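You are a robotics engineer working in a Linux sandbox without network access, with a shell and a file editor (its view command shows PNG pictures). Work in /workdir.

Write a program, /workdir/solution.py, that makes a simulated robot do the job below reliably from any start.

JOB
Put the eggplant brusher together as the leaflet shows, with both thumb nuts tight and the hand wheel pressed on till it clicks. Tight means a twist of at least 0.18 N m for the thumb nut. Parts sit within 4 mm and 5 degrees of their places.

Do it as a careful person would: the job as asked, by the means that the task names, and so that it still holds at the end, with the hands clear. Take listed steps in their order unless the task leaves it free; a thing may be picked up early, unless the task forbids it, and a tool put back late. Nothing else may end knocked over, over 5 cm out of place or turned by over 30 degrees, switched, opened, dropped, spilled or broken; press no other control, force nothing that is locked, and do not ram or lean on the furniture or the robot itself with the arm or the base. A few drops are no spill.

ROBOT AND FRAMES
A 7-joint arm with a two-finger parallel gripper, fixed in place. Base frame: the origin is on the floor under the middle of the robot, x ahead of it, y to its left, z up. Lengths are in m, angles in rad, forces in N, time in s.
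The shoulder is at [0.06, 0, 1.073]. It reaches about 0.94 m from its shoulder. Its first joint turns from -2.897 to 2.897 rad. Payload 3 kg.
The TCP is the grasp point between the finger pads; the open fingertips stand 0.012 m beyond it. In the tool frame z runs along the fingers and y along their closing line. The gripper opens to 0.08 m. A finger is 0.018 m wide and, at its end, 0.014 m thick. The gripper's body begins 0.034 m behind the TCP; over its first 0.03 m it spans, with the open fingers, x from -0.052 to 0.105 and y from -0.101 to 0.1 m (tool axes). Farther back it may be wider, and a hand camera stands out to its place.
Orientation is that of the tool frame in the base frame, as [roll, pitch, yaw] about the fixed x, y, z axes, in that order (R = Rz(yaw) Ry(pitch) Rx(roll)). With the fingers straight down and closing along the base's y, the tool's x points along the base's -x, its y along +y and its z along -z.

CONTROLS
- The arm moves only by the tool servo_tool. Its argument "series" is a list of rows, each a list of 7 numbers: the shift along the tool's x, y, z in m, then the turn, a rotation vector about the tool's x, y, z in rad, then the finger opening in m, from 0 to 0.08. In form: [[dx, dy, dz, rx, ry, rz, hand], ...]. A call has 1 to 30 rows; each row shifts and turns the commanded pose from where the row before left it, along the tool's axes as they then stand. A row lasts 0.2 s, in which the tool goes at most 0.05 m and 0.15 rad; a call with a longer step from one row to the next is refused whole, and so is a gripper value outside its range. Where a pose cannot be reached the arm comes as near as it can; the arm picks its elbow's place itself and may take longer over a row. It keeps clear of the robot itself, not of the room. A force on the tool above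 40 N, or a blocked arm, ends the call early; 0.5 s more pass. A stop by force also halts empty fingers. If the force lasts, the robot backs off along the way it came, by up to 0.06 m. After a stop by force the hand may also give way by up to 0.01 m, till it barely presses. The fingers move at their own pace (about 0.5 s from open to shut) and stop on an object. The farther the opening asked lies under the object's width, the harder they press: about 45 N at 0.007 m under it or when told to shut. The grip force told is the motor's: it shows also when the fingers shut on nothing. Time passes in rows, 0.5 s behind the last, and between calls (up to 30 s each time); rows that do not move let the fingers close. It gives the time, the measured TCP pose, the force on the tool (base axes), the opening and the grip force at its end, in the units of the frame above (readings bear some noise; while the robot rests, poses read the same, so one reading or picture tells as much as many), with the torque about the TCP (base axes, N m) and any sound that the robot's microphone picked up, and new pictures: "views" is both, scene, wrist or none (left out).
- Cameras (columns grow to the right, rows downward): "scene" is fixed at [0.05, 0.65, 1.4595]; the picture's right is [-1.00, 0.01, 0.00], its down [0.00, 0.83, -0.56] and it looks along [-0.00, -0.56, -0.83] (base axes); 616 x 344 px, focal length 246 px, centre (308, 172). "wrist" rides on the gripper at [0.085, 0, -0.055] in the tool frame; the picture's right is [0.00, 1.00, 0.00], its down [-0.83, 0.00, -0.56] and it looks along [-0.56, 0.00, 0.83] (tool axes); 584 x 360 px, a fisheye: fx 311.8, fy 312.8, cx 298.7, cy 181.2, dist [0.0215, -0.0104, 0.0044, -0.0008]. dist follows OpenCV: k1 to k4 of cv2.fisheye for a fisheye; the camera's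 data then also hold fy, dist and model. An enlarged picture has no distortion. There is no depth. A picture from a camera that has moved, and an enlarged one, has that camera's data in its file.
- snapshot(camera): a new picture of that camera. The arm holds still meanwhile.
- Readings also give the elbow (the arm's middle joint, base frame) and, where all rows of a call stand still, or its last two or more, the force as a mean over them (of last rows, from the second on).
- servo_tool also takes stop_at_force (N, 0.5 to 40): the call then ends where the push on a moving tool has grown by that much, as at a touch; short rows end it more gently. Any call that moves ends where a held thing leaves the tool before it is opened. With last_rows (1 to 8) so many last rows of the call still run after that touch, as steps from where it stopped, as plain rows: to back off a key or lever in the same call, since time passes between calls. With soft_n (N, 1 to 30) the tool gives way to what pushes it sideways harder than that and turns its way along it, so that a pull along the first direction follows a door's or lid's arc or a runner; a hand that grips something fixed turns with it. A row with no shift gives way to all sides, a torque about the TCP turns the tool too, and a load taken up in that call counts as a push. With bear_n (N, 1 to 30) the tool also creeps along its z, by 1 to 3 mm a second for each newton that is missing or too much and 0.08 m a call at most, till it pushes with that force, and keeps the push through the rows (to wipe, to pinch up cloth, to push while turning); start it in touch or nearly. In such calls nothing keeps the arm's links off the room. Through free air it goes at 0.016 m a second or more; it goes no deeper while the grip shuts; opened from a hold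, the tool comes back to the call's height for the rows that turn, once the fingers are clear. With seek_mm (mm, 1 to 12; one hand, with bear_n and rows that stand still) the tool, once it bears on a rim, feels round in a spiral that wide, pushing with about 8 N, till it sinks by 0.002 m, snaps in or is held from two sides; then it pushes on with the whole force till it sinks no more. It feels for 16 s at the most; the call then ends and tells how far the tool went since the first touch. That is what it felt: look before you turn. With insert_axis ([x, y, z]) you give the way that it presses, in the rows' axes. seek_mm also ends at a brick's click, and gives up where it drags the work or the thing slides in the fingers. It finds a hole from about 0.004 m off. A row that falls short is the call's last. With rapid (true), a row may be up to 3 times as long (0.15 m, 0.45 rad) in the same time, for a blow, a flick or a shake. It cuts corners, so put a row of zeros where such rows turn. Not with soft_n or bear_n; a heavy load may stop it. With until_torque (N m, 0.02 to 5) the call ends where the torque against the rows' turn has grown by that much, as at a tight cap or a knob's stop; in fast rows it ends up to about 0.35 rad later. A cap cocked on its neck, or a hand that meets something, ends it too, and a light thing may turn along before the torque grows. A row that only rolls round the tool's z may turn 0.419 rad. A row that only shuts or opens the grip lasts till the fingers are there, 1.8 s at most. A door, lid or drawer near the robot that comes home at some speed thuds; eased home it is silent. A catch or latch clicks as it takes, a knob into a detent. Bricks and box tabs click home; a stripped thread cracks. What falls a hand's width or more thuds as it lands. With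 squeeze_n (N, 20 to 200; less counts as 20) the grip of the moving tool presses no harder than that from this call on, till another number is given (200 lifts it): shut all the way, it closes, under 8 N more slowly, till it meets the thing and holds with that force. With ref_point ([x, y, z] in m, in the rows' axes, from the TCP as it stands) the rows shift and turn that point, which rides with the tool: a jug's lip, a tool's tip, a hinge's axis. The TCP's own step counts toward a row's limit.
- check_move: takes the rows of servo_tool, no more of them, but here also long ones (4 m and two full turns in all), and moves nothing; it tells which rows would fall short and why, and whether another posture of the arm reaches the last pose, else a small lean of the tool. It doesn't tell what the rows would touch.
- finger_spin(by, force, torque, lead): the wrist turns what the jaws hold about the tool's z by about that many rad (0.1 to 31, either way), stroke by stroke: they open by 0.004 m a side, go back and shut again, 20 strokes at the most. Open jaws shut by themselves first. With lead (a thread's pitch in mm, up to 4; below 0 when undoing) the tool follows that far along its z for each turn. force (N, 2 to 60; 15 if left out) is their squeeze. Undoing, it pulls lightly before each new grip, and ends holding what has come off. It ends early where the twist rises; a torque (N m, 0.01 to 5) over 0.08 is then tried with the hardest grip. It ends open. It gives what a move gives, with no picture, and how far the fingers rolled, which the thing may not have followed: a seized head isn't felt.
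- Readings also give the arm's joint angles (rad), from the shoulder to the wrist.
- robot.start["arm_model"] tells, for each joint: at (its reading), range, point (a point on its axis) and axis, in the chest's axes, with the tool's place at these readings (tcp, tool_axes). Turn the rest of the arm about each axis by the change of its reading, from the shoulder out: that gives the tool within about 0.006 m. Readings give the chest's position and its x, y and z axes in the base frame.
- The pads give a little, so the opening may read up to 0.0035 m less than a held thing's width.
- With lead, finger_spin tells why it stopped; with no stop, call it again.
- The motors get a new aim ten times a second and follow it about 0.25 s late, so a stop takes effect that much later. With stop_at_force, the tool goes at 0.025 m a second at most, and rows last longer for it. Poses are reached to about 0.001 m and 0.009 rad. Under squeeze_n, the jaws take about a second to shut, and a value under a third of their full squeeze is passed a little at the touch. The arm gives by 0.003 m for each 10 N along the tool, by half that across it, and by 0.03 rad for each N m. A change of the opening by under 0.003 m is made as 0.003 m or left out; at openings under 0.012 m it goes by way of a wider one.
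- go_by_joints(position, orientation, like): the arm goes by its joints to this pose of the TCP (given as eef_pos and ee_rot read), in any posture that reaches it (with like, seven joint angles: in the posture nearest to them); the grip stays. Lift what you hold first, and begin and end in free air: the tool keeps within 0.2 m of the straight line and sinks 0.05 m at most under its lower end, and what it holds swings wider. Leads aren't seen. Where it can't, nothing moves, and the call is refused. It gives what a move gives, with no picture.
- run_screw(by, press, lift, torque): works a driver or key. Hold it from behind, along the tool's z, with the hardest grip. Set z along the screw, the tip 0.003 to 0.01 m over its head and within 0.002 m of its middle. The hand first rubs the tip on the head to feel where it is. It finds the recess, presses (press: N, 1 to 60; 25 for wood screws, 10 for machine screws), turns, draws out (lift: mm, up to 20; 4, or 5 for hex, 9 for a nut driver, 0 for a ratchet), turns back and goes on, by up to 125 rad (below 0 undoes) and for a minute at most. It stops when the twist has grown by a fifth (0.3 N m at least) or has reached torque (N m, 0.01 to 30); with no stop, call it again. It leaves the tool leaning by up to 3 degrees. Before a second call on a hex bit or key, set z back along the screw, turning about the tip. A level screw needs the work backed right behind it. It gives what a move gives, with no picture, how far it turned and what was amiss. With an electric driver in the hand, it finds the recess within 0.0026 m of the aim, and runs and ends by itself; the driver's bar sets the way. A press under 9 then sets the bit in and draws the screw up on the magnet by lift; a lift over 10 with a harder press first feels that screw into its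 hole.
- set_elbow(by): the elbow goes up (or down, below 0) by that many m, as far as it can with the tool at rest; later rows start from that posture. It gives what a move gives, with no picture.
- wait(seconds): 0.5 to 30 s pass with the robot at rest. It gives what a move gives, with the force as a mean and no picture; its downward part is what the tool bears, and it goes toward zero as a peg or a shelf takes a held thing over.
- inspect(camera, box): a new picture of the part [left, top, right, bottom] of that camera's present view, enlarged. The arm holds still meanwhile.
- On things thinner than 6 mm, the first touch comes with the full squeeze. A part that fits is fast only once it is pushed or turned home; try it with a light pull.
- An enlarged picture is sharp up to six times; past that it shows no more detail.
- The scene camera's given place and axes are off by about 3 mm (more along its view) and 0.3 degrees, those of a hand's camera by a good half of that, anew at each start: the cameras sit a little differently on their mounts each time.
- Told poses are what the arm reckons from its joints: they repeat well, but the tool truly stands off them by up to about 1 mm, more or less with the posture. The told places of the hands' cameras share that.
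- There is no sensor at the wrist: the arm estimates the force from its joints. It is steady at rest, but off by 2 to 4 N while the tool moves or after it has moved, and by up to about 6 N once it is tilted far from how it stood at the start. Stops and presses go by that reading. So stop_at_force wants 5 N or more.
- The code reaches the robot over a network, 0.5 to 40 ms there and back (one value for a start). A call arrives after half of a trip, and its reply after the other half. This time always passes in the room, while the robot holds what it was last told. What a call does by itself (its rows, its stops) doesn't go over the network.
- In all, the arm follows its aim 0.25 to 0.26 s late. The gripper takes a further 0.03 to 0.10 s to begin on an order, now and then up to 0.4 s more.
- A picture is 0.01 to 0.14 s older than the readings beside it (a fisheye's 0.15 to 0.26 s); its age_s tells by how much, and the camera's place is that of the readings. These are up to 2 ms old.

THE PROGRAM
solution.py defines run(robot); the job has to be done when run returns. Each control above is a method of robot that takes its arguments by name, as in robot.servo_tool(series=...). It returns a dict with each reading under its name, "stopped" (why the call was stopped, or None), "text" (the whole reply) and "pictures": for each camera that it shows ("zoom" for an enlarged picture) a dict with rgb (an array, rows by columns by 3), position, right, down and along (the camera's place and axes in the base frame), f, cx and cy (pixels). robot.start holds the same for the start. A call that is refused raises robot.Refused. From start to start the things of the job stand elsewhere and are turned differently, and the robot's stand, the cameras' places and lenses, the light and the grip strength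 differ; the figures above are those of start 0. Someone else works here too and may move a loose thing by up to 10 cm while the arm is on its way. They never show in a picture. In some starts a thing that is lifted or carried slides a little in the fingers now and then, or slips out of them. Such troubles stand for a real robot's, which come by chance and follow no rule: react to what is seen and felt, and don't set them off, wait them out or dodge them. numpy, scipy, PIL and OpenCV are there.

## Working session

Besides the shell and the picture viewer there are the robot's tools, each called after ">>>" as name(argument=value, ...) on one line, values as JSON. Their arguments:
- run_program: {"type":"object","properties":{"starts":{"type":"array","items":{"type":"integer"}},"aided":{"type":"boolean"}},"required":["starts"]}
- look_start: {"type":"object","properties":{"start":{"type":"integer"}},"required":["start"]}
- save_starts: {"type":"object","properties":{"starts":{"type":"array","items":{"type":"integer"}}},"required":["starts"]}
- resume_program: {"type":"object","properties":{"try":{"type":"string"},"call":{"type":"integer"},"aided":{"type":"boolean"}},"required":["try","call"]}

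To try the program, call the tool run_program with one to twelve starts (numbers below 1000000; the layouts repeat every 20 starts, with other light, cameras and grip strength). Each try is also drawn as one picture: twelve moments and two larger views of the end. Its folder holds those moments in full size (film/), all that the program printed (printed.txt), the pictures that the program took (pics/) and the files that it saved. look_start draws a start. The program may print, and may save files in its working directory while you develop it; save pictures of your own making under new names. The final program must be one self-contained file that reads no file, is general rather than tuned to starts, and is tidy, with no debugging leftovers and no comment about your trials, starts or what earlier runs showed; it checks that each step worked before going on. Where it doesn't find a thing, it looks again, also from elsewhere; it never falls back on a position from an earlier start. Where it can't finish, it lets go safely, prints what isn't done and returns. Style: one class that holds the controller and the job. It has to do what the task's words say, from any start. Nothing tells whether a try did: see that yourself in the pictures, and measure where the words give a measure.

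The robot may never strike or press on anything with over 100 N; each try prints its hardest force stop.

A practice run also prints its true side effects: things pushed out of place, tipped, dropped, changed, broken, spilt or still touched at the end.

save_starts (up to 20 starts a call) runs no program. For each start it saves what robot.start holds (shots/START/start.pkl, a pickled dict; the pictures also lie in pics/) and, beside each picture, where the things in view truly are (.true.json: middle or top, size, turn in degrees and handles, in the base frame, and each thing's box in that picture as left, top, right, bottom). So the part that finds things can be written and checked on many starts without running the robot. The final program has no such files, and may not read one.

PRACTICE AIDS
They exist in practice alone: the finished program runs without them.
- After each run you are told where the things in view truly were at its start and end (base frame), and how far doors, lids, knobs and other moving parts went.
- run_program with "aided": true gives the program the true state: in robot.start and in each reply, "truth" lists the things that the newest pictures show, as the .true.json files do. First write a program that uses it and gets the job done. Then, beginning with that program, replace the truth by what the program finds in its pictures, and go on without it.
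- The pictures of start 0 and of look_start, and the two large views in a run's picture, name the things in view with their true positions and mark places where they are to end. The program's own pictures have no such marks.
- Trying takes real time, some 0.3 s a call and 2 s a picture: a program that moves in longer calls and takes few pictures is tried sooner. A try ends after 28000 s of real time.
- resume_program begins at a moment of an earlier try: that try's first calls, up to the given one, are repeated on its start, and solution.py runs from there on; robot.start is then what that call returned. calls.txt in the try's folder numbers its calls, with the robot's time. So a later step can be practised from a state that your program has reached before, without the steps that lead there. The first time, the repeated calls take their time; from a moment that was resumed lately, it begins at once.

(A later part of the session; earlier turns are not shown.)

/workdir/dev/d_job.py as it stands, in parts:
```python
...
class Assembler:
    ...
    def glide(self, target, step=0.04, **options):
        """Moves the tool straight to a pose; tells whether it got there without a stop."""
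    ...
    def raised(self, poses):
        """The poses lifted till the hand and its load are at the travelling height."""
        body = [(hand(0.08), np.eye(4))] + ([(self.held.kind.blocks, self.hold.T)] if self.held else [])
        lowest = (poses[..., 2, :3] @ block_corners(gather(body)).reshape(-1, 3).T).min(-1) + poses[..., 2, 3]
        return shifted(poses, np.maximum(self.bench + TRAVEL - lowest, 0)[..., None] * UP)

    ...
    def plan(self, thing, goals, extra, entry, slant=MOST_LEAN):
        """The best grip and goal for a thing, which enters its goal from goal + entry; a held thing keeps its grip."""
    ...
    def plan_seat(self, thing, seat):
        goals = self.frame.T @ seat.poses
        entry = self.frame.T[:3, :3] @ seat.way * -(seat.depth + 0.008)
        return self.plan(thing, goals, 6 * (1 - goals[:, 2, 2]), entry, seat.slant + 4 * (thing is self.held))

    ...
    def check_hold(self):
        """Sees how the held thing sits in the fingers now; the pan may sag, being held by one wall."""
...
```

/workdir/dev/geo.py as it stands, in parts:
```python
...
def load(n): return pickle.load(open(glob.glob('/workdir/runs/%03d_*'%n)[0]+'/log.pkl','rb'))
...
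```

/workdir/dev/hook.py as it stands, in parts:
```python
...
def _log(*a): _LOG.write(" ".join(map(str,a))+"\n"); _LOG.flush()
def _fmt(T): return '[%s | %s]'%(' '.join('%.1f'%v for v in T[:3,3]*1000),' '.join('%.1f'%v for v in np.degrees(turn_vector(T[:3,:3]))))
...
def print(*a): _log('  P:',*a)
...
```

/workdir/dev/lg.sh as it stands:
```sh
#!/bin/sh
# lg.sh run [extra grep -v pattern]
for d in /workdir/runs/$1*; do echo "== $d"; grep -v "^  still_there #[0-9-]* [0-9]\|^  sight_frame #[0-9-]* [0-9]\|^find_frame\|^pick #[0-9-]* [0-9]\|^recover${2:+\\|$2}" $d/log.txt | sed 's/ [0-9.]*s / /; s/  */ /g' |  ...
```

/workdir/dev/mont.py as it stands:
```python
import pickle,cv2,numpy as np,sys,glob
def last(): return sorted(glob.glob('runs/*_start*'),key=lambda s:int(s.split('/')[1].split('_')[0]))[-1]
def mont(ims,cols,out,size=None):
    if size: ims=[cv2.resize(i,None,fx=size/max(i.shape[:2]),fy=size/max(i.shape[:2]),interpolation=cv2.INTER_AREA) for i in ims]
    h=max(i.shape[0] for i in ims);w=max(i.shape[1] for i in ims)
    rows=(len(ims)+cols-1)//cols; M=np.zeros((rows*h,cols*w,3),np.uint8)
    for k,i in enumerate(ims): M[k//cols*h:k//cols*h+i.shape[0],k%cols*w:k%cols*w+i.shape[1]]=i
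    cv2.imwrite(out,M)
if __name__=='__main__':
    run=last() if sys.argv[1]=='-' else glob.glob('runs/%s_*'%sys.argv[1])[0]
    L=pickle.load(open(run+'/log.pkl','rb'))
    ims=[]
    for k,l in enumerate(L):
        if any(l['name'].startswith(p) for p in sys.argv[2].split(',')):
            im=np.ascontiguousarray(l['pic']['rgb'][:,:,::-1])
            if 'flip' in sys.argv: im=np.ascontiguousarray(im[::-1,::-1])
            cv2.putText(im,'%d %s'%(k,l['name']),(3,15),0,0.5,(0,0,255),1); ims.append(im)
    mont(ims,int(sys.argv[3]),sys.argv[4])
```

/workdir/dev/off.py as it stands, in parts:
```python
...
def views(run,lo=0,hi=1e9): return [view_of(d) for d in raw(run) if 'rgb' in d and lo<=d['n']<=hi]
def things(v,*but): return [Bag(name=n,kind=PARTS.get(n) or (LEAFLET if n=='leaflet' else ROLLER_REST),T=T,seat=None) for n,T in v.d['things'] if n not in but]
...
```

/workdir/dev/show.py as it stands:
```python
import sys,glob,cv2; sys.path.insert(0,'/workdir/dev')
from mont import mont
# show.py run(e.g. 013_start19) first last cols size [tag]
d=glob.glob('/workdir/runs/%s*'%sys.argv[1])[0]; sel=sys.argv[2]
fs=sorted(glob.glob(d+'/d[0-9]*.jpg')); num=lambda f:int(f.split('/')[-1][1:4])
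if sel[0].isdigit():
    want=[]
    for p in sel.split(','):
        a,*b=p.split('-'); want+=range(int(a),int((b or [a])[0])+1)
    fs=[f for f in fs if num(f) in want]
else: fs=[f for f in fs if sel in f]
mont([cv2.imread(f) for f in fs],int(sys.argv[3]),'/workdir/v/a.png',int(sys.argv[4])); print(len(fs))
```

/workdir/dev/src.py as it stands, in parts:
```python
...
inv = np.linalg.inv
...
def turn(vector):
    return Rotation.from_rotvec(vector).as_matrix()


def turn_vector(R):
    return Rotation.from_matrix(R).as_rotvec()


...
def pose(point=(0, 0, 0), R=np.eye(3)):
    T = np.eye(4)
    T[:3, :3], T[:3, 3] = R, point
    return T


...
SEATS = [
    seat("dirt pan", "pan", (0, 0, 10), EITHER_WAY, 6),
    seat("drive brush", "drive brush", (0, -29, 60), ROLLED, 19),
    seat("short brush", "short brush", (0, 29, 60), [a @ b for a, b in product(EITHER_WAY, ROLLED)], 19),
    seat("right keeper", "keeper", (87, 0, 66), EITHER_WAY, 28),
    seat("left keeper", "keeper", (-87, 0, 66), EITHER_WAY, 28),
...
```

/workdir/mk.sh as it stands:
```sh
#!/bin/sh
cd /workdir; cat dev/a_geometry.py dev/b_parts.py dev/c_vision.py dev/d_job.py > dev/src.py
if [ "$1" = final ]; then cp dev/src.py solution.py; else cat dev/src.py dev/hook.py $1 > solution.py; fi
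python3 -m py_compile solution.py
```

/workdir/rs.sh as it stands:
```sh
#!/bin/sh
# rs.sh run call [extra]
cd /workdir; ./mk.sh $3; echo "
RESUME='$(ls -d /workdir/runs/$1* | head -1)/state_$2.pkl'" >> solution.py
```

```bash
cd /workdir && dev/lg.sh 023 "check_hold" 400 | tail -n +4 | head -100
```

```text
--- dirt pan try 0 at #32
locate #32-39 pan tilt 0.0 z -0.8 err [-0.8 1.4 -0.3] d5
plan_seat #39-39 pan cost 15 lean 0/0 at [ 0. 44. 20.] margin 12.0/8.0
 #54 go_by_joints STOP the held thing left the tool; the commanded pose is now the measured one
insert #53-54 SETBACK the pan slipped out of the fingers
 P: the pan slipped out of the fingers
--- dirt pan try 1 at #54
survey #54-64 fra:1 gua:1 boa:8 whe:0 dri:1 sho:1 pan:2 kee:1 kee:1 nut:2 nut:0 pac:0 pac:130 d11
locate #64-71 pan tilt 23.6 z 41.1 err [-0.7 1.3 -1.4] d13
plan_seat #71-71 pan cost 23 lean 24/0 at [ 0. 44. 20.] margin 12.0/8.0
insert #85-98 short -1.7 force [0.5, 0.2, 4.0]
confirm #101-108 dirt pan [-0.6 0.5 -0.7 | 0.2 0.0 -0.3] q0.90 f0.81 seen 1.98 d22
--- drive brush try 0 at #108
locate #108-115 drive brush tilt 0.0 z 28.2 err [-1. 0.3 -0.4] d24
plan_seat #115-115 drive brush cost 2 lean 0/0 at [0. 0. 3.] margin 8.0/8.0
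insert #129-142 short 1.1 force [0.2, -0.3, 1.6]
confirm #145-152 drive brush [0.5 -0.3 0.0 | 0.0 0.2 -0.2] q0.88 f0.88 seen 1.99 d33
--- short brush try 0 at #152
locate #152-159 short brush tilt 0.0 z 28.2 err [-1.3 0.9 -0.3] d35
plan_seat #159-159 short brush cost 15 lean 0/0 at [0. 0. 3.] margin 12.0/3.6
insert #173-186 short 1.0 force [0.2, -0.5, 2.1]
confirm #189-196 short brush [-0.4 -0.3 0.2 | 0.0 0.1 0.2] q0.92 f0.76 seen 0.74 d44
--- right keeper try 0 at #196
plan_seat #196-196 keeper cost 6 lean 2/0 at [ 0. 0. 20.] margin 12.0/8.0
plan_seat #196-196 keeper cost 6 lean 1/0 at [ 0. 0. 20.] margin 12.0/8.0
locate #196-203 keeper tilt 0.0 z 7.2 err [-0.4 0.8 -0.4] d46
plan_seat #203-203 keeper cost 5 lean 0/0 at [ 0. 0. 20.] margin 12.0/8.0
insert #217-230 short -0.6 force [0.6, 0.2, 5.1]
confirm #233-240 right keeper [0.1 -0.5 -0.3 | 0.3 -0.5 0.2] q0.88 f0.73 seen 1.93 d55
--- left keeper try 0 at #240
locate #240-247 keeper tilt 3.0 z -1.6 err [-0.2 0.5 -1.1] d57
plan_seat #247-247 keeper cost 9 lean 3/0 at [ 0. 0. 20.] margin 12.0/8.0
 remeasure #252-252 DENIED keeper f-0.93 q0.01 seen 1.00
still_there #250-252 SETBACK the keeper has been moved
pick #247-252 SETBACK the keeper has been moved
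 P: the keeper has been moved
--- left keeper try 1 at #254
locate #254-261 keeper tilt 0.0 z -1.2 err [-0.5 0.5 -0.7] d60
plan_seat #261-261 keeper cost 7 lean 0/0 at [ 0. 0. 20.] margin 12.0/8.0
insert #275-288 short -0.5 force [1.6, -1.3, 3.6]
confirm #291-298 left keeper [0.1 -0.5 -0.6 | 0.0 0.1 0.1] q0.90 f0.66 seen 1.96 d69
--- right thumb nut try 0 at #298
plan_seat #298-298 nut cost 19 lean 6/0 at [ 0. 0. 19.] margin 8.0/8.0
plan_seat #298-298 nut cost 11 lean 6/0 at [ 0. 0. 19.] margin 12.0/8.0
locate #298-305 nut tilt 0.0 z -0.9 err [-0.6 0.8 -0.4] d71
plan_seat #305-305 nut cost 7 lean 0/0 at [ 0. 0. 16.] margin 12.0/8.0
 #316 servo_tool STOP stopped in row 6: the held thing left the tool; the commanded pose is now the measured one
pick #305-316 SETBACK the nut slipped out of the fingers
 P: the nut slipped out of the fingers
--- right thumb nut try 1 at #318
survey #318-328 fra:1 gua:1 boa:8 whe:0 nut:1 nut:1 pac:1 pac:130 d76
plan_seat #328-328 nut cost 11 lean 5/0 at [ 0. 0. 19.] margin 12.0/8.0
plan_seat #328-328 nut cost 10 lean 3/0 at [ 0. 0. 19.] margin 12.0/8.0
locate #328-335 nut tilt 0.0 z -1.1 err [-0.6 0.2 -0.7] d78
plan_seat #335-335 nut cost 8 lean 0/0 at [ 0. 0. 19.] margin 12.0/8.0
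insert #349-362 short 6.0 force [1.3, 0.1, 3.3]
 #363 finger_spin: fingers rolled: 18.5 / strokes: 7
 P: z 107.5 gap 38.6 tq [0.13, -0.13, -0.27]
 #364 finger_spin: fingers rolled: 15.708 / strokes: 6
 P: z 104.6 gap 38.6 tq [0.16, 0.27, -0.18]
 #365 finger_spin STOP the twist at the wrist rose to the torque asked for
 #365 finger_spin: fingers rolled: 3.211 / strokes: 5
 P: z 103.8 gap 38.6 tq [0.07, 0.05, -0.36]
tighten #362-365 
confirm #368-375 right thumb nut [-0.0 -0.1 -0.0 | -0.3 0.3 0.0] q0.80 f0.81 seen 1.66 d87
--- left thumb nut try 0 at #375
locate #375-382 nut tilt 0.0 z 6.9 err [ 0.1 1. -0.7] d89
plan_seat #382-382 nut none
plan_aside #382-382 nut cost 19 lean 8/8 at [ 0. 0. 19.] margin 12.0/8.0
set_down #396-405 
locate #405-412 nut tilt 0.0 z -1.5 err [-0.5 0.5 -1. ] d95
plan_seat #412-412 nut cost 8 lean 0/0 at [ 0. 0. 19.] margin 12.0/8.0
insert #426-439 short 5.8 force [0.5, -0.3, 2.0]
 #440 finger_spin: fingers rolled: 18.85 / strokes: 7
 P: z 107.9 gap 39.8 tq [0.12, 0.37, -0.19]
 #441 finger_spin: fingers rolled: 15.708 / strokes: 6
 P: z 105.4 gap 38.6 tq [0.24, 0.22, -0.22]
 #442 finger_spin STOP the twist at the wrist rose to the torque asked for
 #442 finger_spin: fingers rolled: 5.445 / strokes: 6
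 P: z 105.4 gap 38.6 tq [0.04, 0.22, -0.29]
tighten #439-442 
confirm #445-452 left thumb nut [-0.2 0.1 0.1 | 0.6 0.4 -0.0] q0.84 f0.75 seen 1.95 d104
--- hand wheel try 0 at #452
locate #452-459 wheel tilt 0.0 z 34.1 err [-0. 0.9 -0.4] d106
plan_seat #459-459 wheel cost 16 lean 0/0 at [14. -0. -2.] margin 12.0/8.0
 #486 servo_tool: heard: snap
insert #473-486 short -0.5 force [6.2, -5.2, -0.2]
 P: x 107.0 f 9.4
 P: x 106.9 f 11.5
press_on #486-490 
confirm #493-500 hand wheel [-0.9 -0.3 0.0 | -0.0 -0.7 -0.2] q0.81 f0.95 seen 1.97 d115
--- splash guard try 0 at #500
locate #500-507 guard tilt 0.0 z 5.1 err [-0.3 0.9 -2. ] d117
plan_seat #507-507 guard cost 0 lean 0/0 at [ 0. 0. 72.] margin 12.0/8.0
insert #521-534 short -2.5 force [1.2, -0.9, 4.0]
confirm #537-544 splash guard [-0.9 -0.6 -2.7 | -0.1 -0.1 0.1] q0.85 f0.25 seen 1.66 d126
calls 544 cpu 74
```

View /workdir/runs/023_start0/film.png

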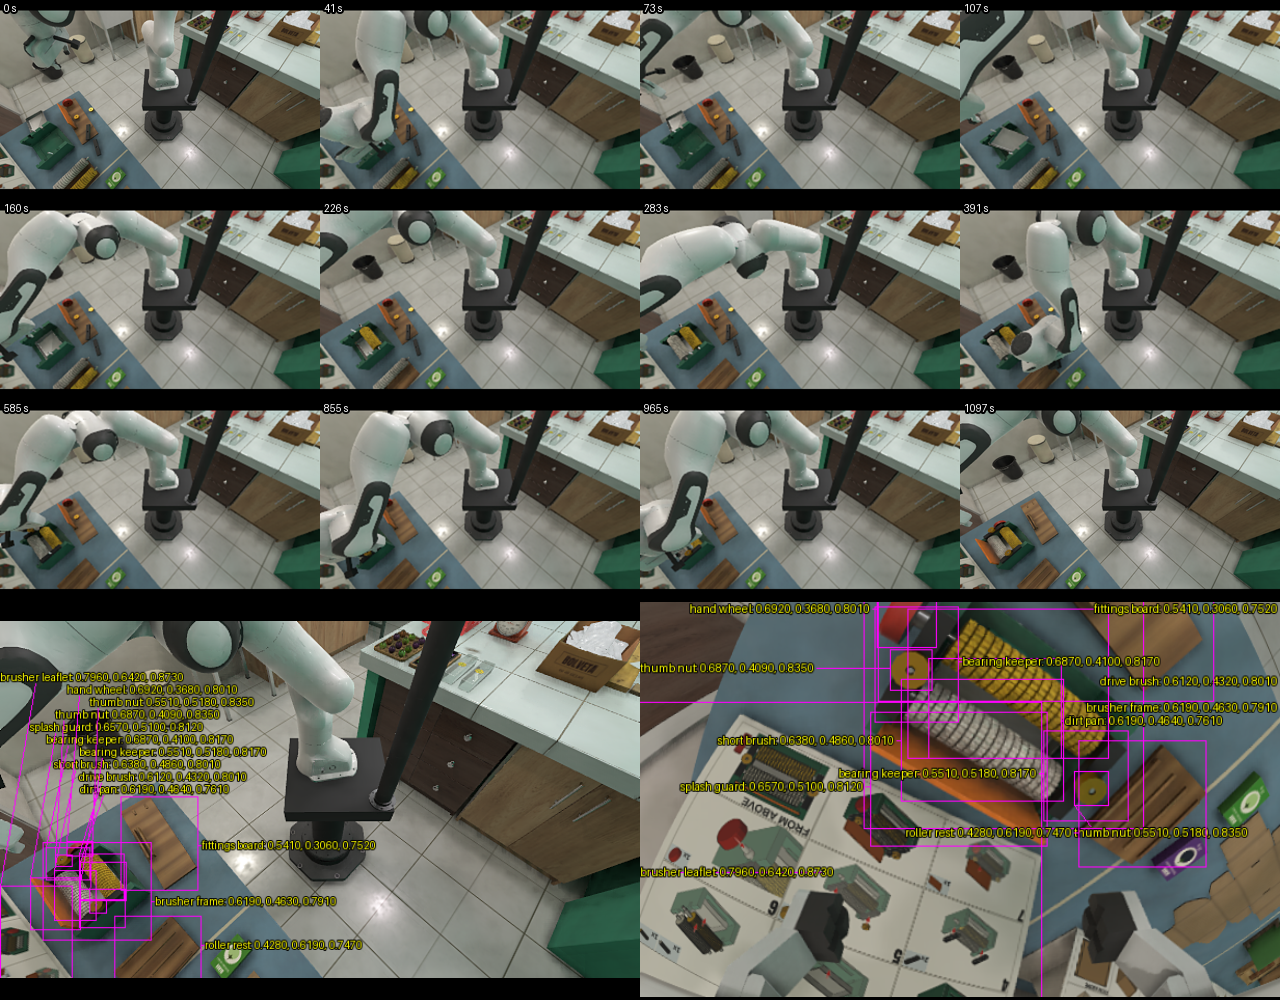

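```bash
cd /workdir && sed -n '52,56p;314,318p;362,367p' runs/023_start0/calls.txt | cut -c1-300; grep -n "check_hold" runs/023_start0/log.txt | cut -c1-170 | sed 's/.*check_hold//' | tail -22
```

```text
52 91.5 s wait
53 91.5 s inspect
54 96.3 s go_by_joints
55 97.6 s servo_tool
56 101.7 s go_by_joints
314 455.6 s inspect
315 456.8 s servo_tool
316 458.2 s servo_tool
317 459.8 s servo_tool
318 460.9 s servo_tool
362 522.2 s servo_tool
363 585.4 s finger_spin
364 647.0 s finger_spin
365 688.0 s finger_spin
366 689.1 s servo_tool
367 690.6 s servo_tool
 #179-181 0.1s gap 41.2 loose [0.4 0.1 -0.1 | 0.0 -0.4 -0.0] q0.84 firm [0.3 0.1 0.0 | 0.0 -0.2 -0.0] q0.87 d41
 #182-184 0.2s gap 41.2 loose [0.2 -0.2 -0.3 | 0.0 -0.2 0.1] q0.87 firm [0.1 -0.2 -0.1 | 0.0 -0.0 0.0] q0.88 d42
 #215-217 0.1s gap 17.0 loose [-1.0 0.3 1.0 | -0.1 0.2 -0.1] q0.84 firm [-0.3 0.4 0.3 | -0.1 0.6 -0.0] q0.86 d49
 #223-225 0.2s gap 17.0 loose [-0.6 0.1 0.1 | 0.1 -0.5 0.1] q0.87 firm [-0.4 0.1 -0.2 | 0.0 -0.3 0.0] q0.89 d52
 #226-228 0.1s gap 17.0 loose [0.1 -0.1 0.7 | -0.1 -0.2 0.0] q0.91 firm [0.3 -0.1 0.5 | -0.0 -0.1 0.0] q0.91 d53
 #273-275 0.1s gap 17.0 loose [-0.6 0.4 2.0 | -0.0 0.1 0.1] q0.76 firm [0.3 0.5 0.4 | -0.1 -0.3 -0.2] q0.56 d63
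 #281-283 0.2s gap 17.0 loose [0.2 -0.0 0.1 | 0.0 -0.3 0.0] q0.88 firm [0.2 -0.0 0.1 | 0.0 -0.2 0.0] q0.90 d66
 #284-286 0.1s gap 17.0 loose [-0.2 0.2 -0.2 | -0.0 0.1 -0.1] q0.89 firm [-0.2 0.2 -0.2 | -0.0 0.0 -0.1] q0.88 d67
 #347-349 0.1s gap 25.5 loose [-1.8 0.7 1.1 | -0.1 -1.3 0.0] q0.86 firm [-0.1 0.8 -0.1 | -0.1 -0.2 0.0] q0.85 d81
 #355-357 0.1s gap 25.5 loose [-0.9 -0.5 0.3 | 0.2 -0.4 0.0] q0.74 firm [-0.2 -0.4 -0.2 | 0.1 0.0 0.0] q0.77 d84
 #358-360 0.1s gap 25.5 loose [-1.4 0.3 1.0 | 0.1 -0.8 0.0] q0.80 firm [-0.1 0.4 0.1 | -0.0 -0.0 -0.0] q0.84 d85
 #394-396 0.1s gap 24.4 loose [-2.0 0.3 1.3 | -0.1 -1.8 -0.0] q0.86 firm [-0.1 0.3 -0.0 | -0.0 -0.1 -0.0] q0.77 d92
 #398-400 0.1s gap 24.4 loose [-1.6 0.2 3.0 | -0.1 -2.3 -0.0] q0.82 firm [0.7 0.3 1.1 | 0.0 0.0 0.0] q0.74 d93
 #424-426 0.1s gap 25.8 loose [-0.1 0.5 -0.4 | 0.1 -0.6 0.0] q0.79 firm [-0.1 0.5 -0.4 | -0.0 -0.4 0.0] q0.84 d98
 #432-434 0.1s gap 25.8 loose [0.3 -0.0 0.0 | 0.2 0.1 0.0] q0.77 firm [0.1 -0.0 0.1 | 0.1 0.0 0.0] q0.80 d101
 #435-437 0.1s gap 25.8 loose [-0.0 -0.1 -0.0 | 0.0 0.2 -0.0] q0.77 firm [-0.0 -0.1 -0.0 | 0.0 0.1 0.0] q0.81 d102
 #471-473 0.1s gap 53.1 loose [0.2 0.5 -0.1 | -0.0 -0.1 0.1] q0.71 firm [0.1 0.5 0.0 | -0.0 0.0 0.1] q0.81 d109
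 #479-481 0.1s gap 53.1 loose [-0.2 -0.0 0.0 | 0.0 0.0 -0.1] q0.78 firm [-0.1 -0.0 0.0 | 0.0 -0.1 -0.0] q0.89 d112
 #482-484 0.1s gap 53.1 loose [0.0 0.3 2.0 | -0.0 7.0 0.1] q0.68 firm [-0.1 0.2 0.2 | -0.0 -0.1 0.1] q0.72 d113
 #519-521 0.1s gap 5.1 loose [-0.0 0.4 -0.7 | 0.0 -0.0 0.2] q0.58 firm [-0.0 0.2 -0.0 | -0.0 -0.0 0.3] q0.43 d120
 #527-529 0.1s gap 5.1 loose [0.4 -0.0 -0.1 | 0.3 1.3 -0.2] q0.51 firm [0.1 0.0 -0.0 | -0.0 0.2 -0.1] q0.52 d123
 #530-532 0.1s gap 5.1 loose [0.4 0.2 -2.1 | -0.0 -0.1 0.1] q0.54 firm [0.2 0.2 -0.0 | 0.0 0.1 0.1] q0.45 d124
```

```bash
cd /workdir && cat > dev/x_slow.py <<'E'

def _slow(self):
    V=[d for d in _pickle.load(open('/workdir/runs/023_start0/views.pkl','rb')) if d['n']==53][0]
    pan=self.things[6]; self.held=pan; self.opening=0.0; self.aim=self.tool
    self.hold=Bag(T=V['held'][1],gap=self.state['finger_gap'],width=0.003)
    seat=SEATS[0]; plan=self.plan_seat(pan,seat)
    goal=self.raised(plan.goal@inv(self.hold.T)); start=self.aim
    way, swing = goal[:3, 3] - start[:3, 3], turn_vector(start[:3, :3].T @ goal[:3, :3])
    _log(_fmt(start),_fmt(goal),np.degrees(swing))
    for share in (0.25,0.5,0.75,1):
        self.glide(pose(start[:3, 3] + share * way, start[:3, :3] @ turn(share * swing)),step=0.015)
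        self.check_hold(); _log(self.state['clock'],self.state['finger_force'])
Assembler.assemble=_slow
E
./rs.sh 023 32 dev/x_slow.py; python3 - <<'E'
import pickle
V=pickle.load(open('/workdir/runs/023_start0/views.pkl','rb'))
for k in('thumb nut','hand wheel','splash guard'): print(V[-1]['truth'][k][0])
E
python3 dev/show.py 023 116-126 4 400
```

```text
{'name': 'thumb nut', 'centre': [0.687, 0.409, 0.835], 'size': [0.027, 0.027, 0.016], 'yaw': 8.0, 'tilt': 0, 'foot_top_z': [0.827, 0.843]}
{'name': 'hand wheel', 'centre': [0.692, 0.368, 0.801], 'size': [0.054, 0.054, 0.019], 'yaw': -129.0, 'tilt': 90, 'foot_top_z': [0.773, 0.829]}
{'name': 'splash guard', 'centre': [0.657, 0.51, 0.812], 'size': [0.166, 0.005, 0.085], 'yaw': -38.0, 'tilt': 0, 'foot_top_z': [0.77, 0.855]}
11
```

>>> resume_program(try="023_start0", call=53, aided=true)

```text
start 0: the program ran to its end; ended at 102 s after 10 calls; force stops 0; side effects: none; picture: runs/024_start0/film.png
truly, at the start (base frame, m): brusher frame middle [0.619, 0.464, 0.791], turned -39.0 degrees; dirt pan middle [0.76, 0.333, 0.751], turned -47.0 degrees; drive brush middle [0.412, 0.652, 0.769], turned -38.0 degrees; short brush middle [0.456, 0.597, 0.769], turned -38.0 degrees; bearing keeper middle [0.379, 0.475, 0.75], turned -150.0 degrees; bearing keeper middle [0.446, 0.394, 0.758], turned 15.0 degrees; splash guard middle [0.579, 0.31, 0.79], turned -48.0 degrees; thumb nut middle [0.477, 0.246, 0.748], turned 149.0 degrees; thumb nut middle [0.543, 0.3, 0.756], turned -164.0 degrees; hand wheel middle [0.625, 0.207, 0.775], turned -138.0 degrees; fittings board middle [0.541, 0.306, 0.752], turned -48.0 degrees
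truly, at the end (base frame, m): brusher frame middle [0.619, 0.464, 0.791], turned -39.0 degrees; dirt pan middle [0.639, 0.432, 0.81], turned 164.0 degrees; drive brush middle [0.412, 0.652, 0.769], turned -38.0 degrees; short brush middle [0.456, 0.597, 0.769], turned -38.0 degrees; bearing keeper middle [0.379, 0.475, 0.75], turned -150.0 degrees; bearing keeper middle [0.446, 0.394, 0.758], turned 15.0 degrees; splash guard middle [0.579, 0.31, 0.79], turned -48.0 degrees; thumb nut middle [0.477, 0.246, 0.748], turned 149.0 degrees; thumb nut middle [0.543, 0.3, 0.756], turned -164.0 degrees; hand wheel middle [0.625, 0.207, 0.775], turned -138.0 degrees; brusher leaflet middle [0.796, 0.642, 0.873], turned -35.0 degrees; fittings board middle [0.541, 0.306, 0.752], turned -48.0 degrees; roller rest middle [0.428, 0.619, 0.747], turned -38.0 degrees; seed packet middle [0.255, 0.614, 0.749], turned -41.0 degrees
truly, parts that move: brown mailer right inner wall turns from 90 (shut) to 0 (open) degrees: -0 at the start, -0 to -0 on the way, -0 at the end
.lose_hold()
    ~~~~~~~~~~~~~~^^
  File "solution.py", line 767, in lose_hold
    raise Setback(f"the {thing.name} slipped out of the fingers")
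<run_path>.Setback: the pan slipped out of the fingers
```

```bash
cd /workdir && cat runs/024*/log.txt | cut -c1-200
```

```text
[727.0 304.2 910.5 | 165.1 -71.7 0.2] [646.0 498.5 910.5 | -59.4 -169.9 -0.1] [-2.45770329e-01 -1.85108966e-02  1.71528375e+02]
  check_hold #33-35 0.3s gap 2.5 loose [-0.8 0.3 0.8 | -0.1 -0.7 -0.0] q0.90 firm [-0.4 0.3 0.1 | -0.4 -0.3 -0.0] q0.81 d1
94.4 45.4
  check_hold #36-38 0.3s gap 2.5 loose [0.3 0.3 0.5 | 0.2 0.0 -0.0] q0.91 firm [0.3 0.2 0.1 | -0.1 0.0 0.1] q0.94 d2
97.4 45.3
  check_hold #39-41 0.3s gap 2.5 loose [-0.3 -0.0 0.7 | 0.1 -0.2 -0.3] q0.89 firm [0.0 -0.0 0.1 | -0.1 0.2 -0.3] q0.85 d3
100.4 44.8
   #42 servo_tool STOP stopped in row 5: the held thing left the tool; the commanded pose is now the measured one
Traceback (most recent call last):
  File "solution.py", line 1586, in run
    try: a.assemble()
         ~~~~~~~~~~^^
  File "solution.py", line 1602, in _slow
    self.glide(pose(start[:3, 3] + share * way, start[:3, :3] @ turn(share * swing)),step=0.015)
    ~~~~~~~~~~^^^^^^^^^^^^^^^^^^^^^^^^^^^^^^^^^^^^^^^^^^^^^^^^^^^^^^^^^^^^^^^^^^^^^^^^^^^^^^^^^^
  File "solution.py", line 782, in glide
    stopped = self.call("servo_tool", series=rows, **options)
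  File "solution.py", line 761, in call
    self.lose_hold()
    ~~~~~~~~~~~~~~^^
  File "solution.py", line 767, in lose_hold
    raise Setback(f"the {thing.name} slipped out of the fingers")
<run_path>.Setback: the pan slipped out of the fingers

calls 42 cpu 1
```

View /workdir/v/a.png

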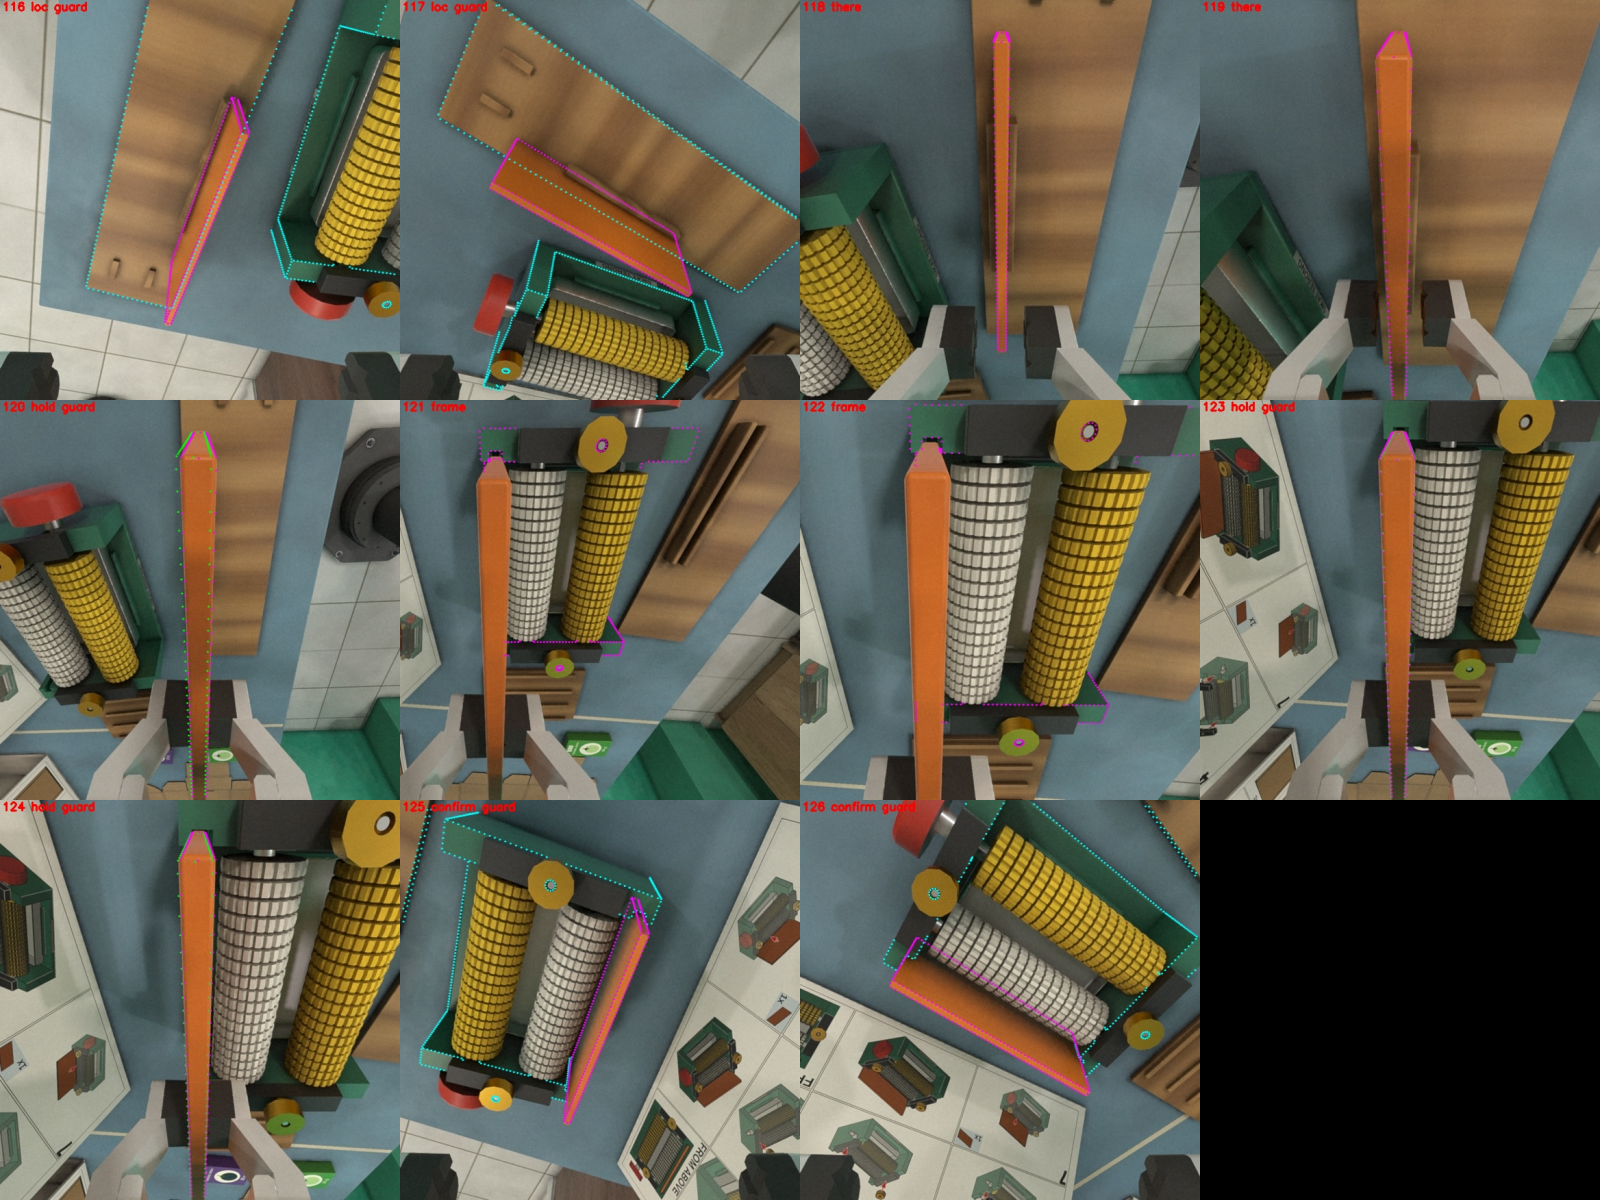

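```bash
cd /workdir && ls && wc -l dev/*.py && cat mk.sh && cat rs.sh && cat dev/lg.sh
```

```text
__pycache__
dev
mk.sh
pics
rs.sh
runs
shots
solution.py
start0
v
   160 dev/a_geometry.py
   173 dev/b_parts.py
    87 dev/base.py
   389 dev/c_vision.py
   852 dev/d_job.py
    23 dev/e1.py
    21 dev/e2.py
     6 dev/ed.py
    80 dev/feas.py
    28 dev/geo.py
   119 dev/hook.py
    13 dev/lay.py
    14 dev/m1.py
    10 dev/m2.py
    13 dev/m3.py
    26 dev/m4.py
    22 dev/m5.py
    12 dev/m6.py
    33 dev/m7.py
    18 dev/mont.py
    15 dev/off.py
    13 dev/plot.py
    21 dev/sheet.py
    12 dev/show.py
  1574 dev/src.py
    26 dev/t1.py
    14 dev/t2.py
    18 dev/t3.py
    14 dev/t4.py
    12 dev/t5.py
     8 dev/t6.py
   115 dev/vis.py
    22 dev/x_collect.py
    13 dev/x_slow.py
  3976 total
#!/bin/sh
cd /workdir; cat dev/a_geometry.py dev/b_parts.py dev/c_vision.py dev/d_job.py > dev/src.py
if [ "$1" = final ]; then cp dev/src.py solution.py; else cat dev/src.py dev/hook.py $1 > solution.py; fi
python3 -m py_compile solution.py
#!/bin/sh
# rs.sh run call [extra]
cd /workdir; ./mk.sh $3; echo "
RESUME='$(ls -d /workdir/runs/$1* | head -1)/state_$2.pkl'" >> solution.py
#!/bin/sh
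# lg.sh run [extra grep -v pattern]
for d in /workdir/runs/$1*; do echo "== $d"; grep -v "^  still_there #[0-9-]* [0-9]\|^  sight_frame #[0-9-]* [0-9]\|^find_frame\|^pick #[0-9-]* [0-9]\|^recover${2:+\\|$2}" $d/log.txt | sed 's/ [0-9.]*s / /; s/  */ /g' | cut -c1-${3:-240}; done
```

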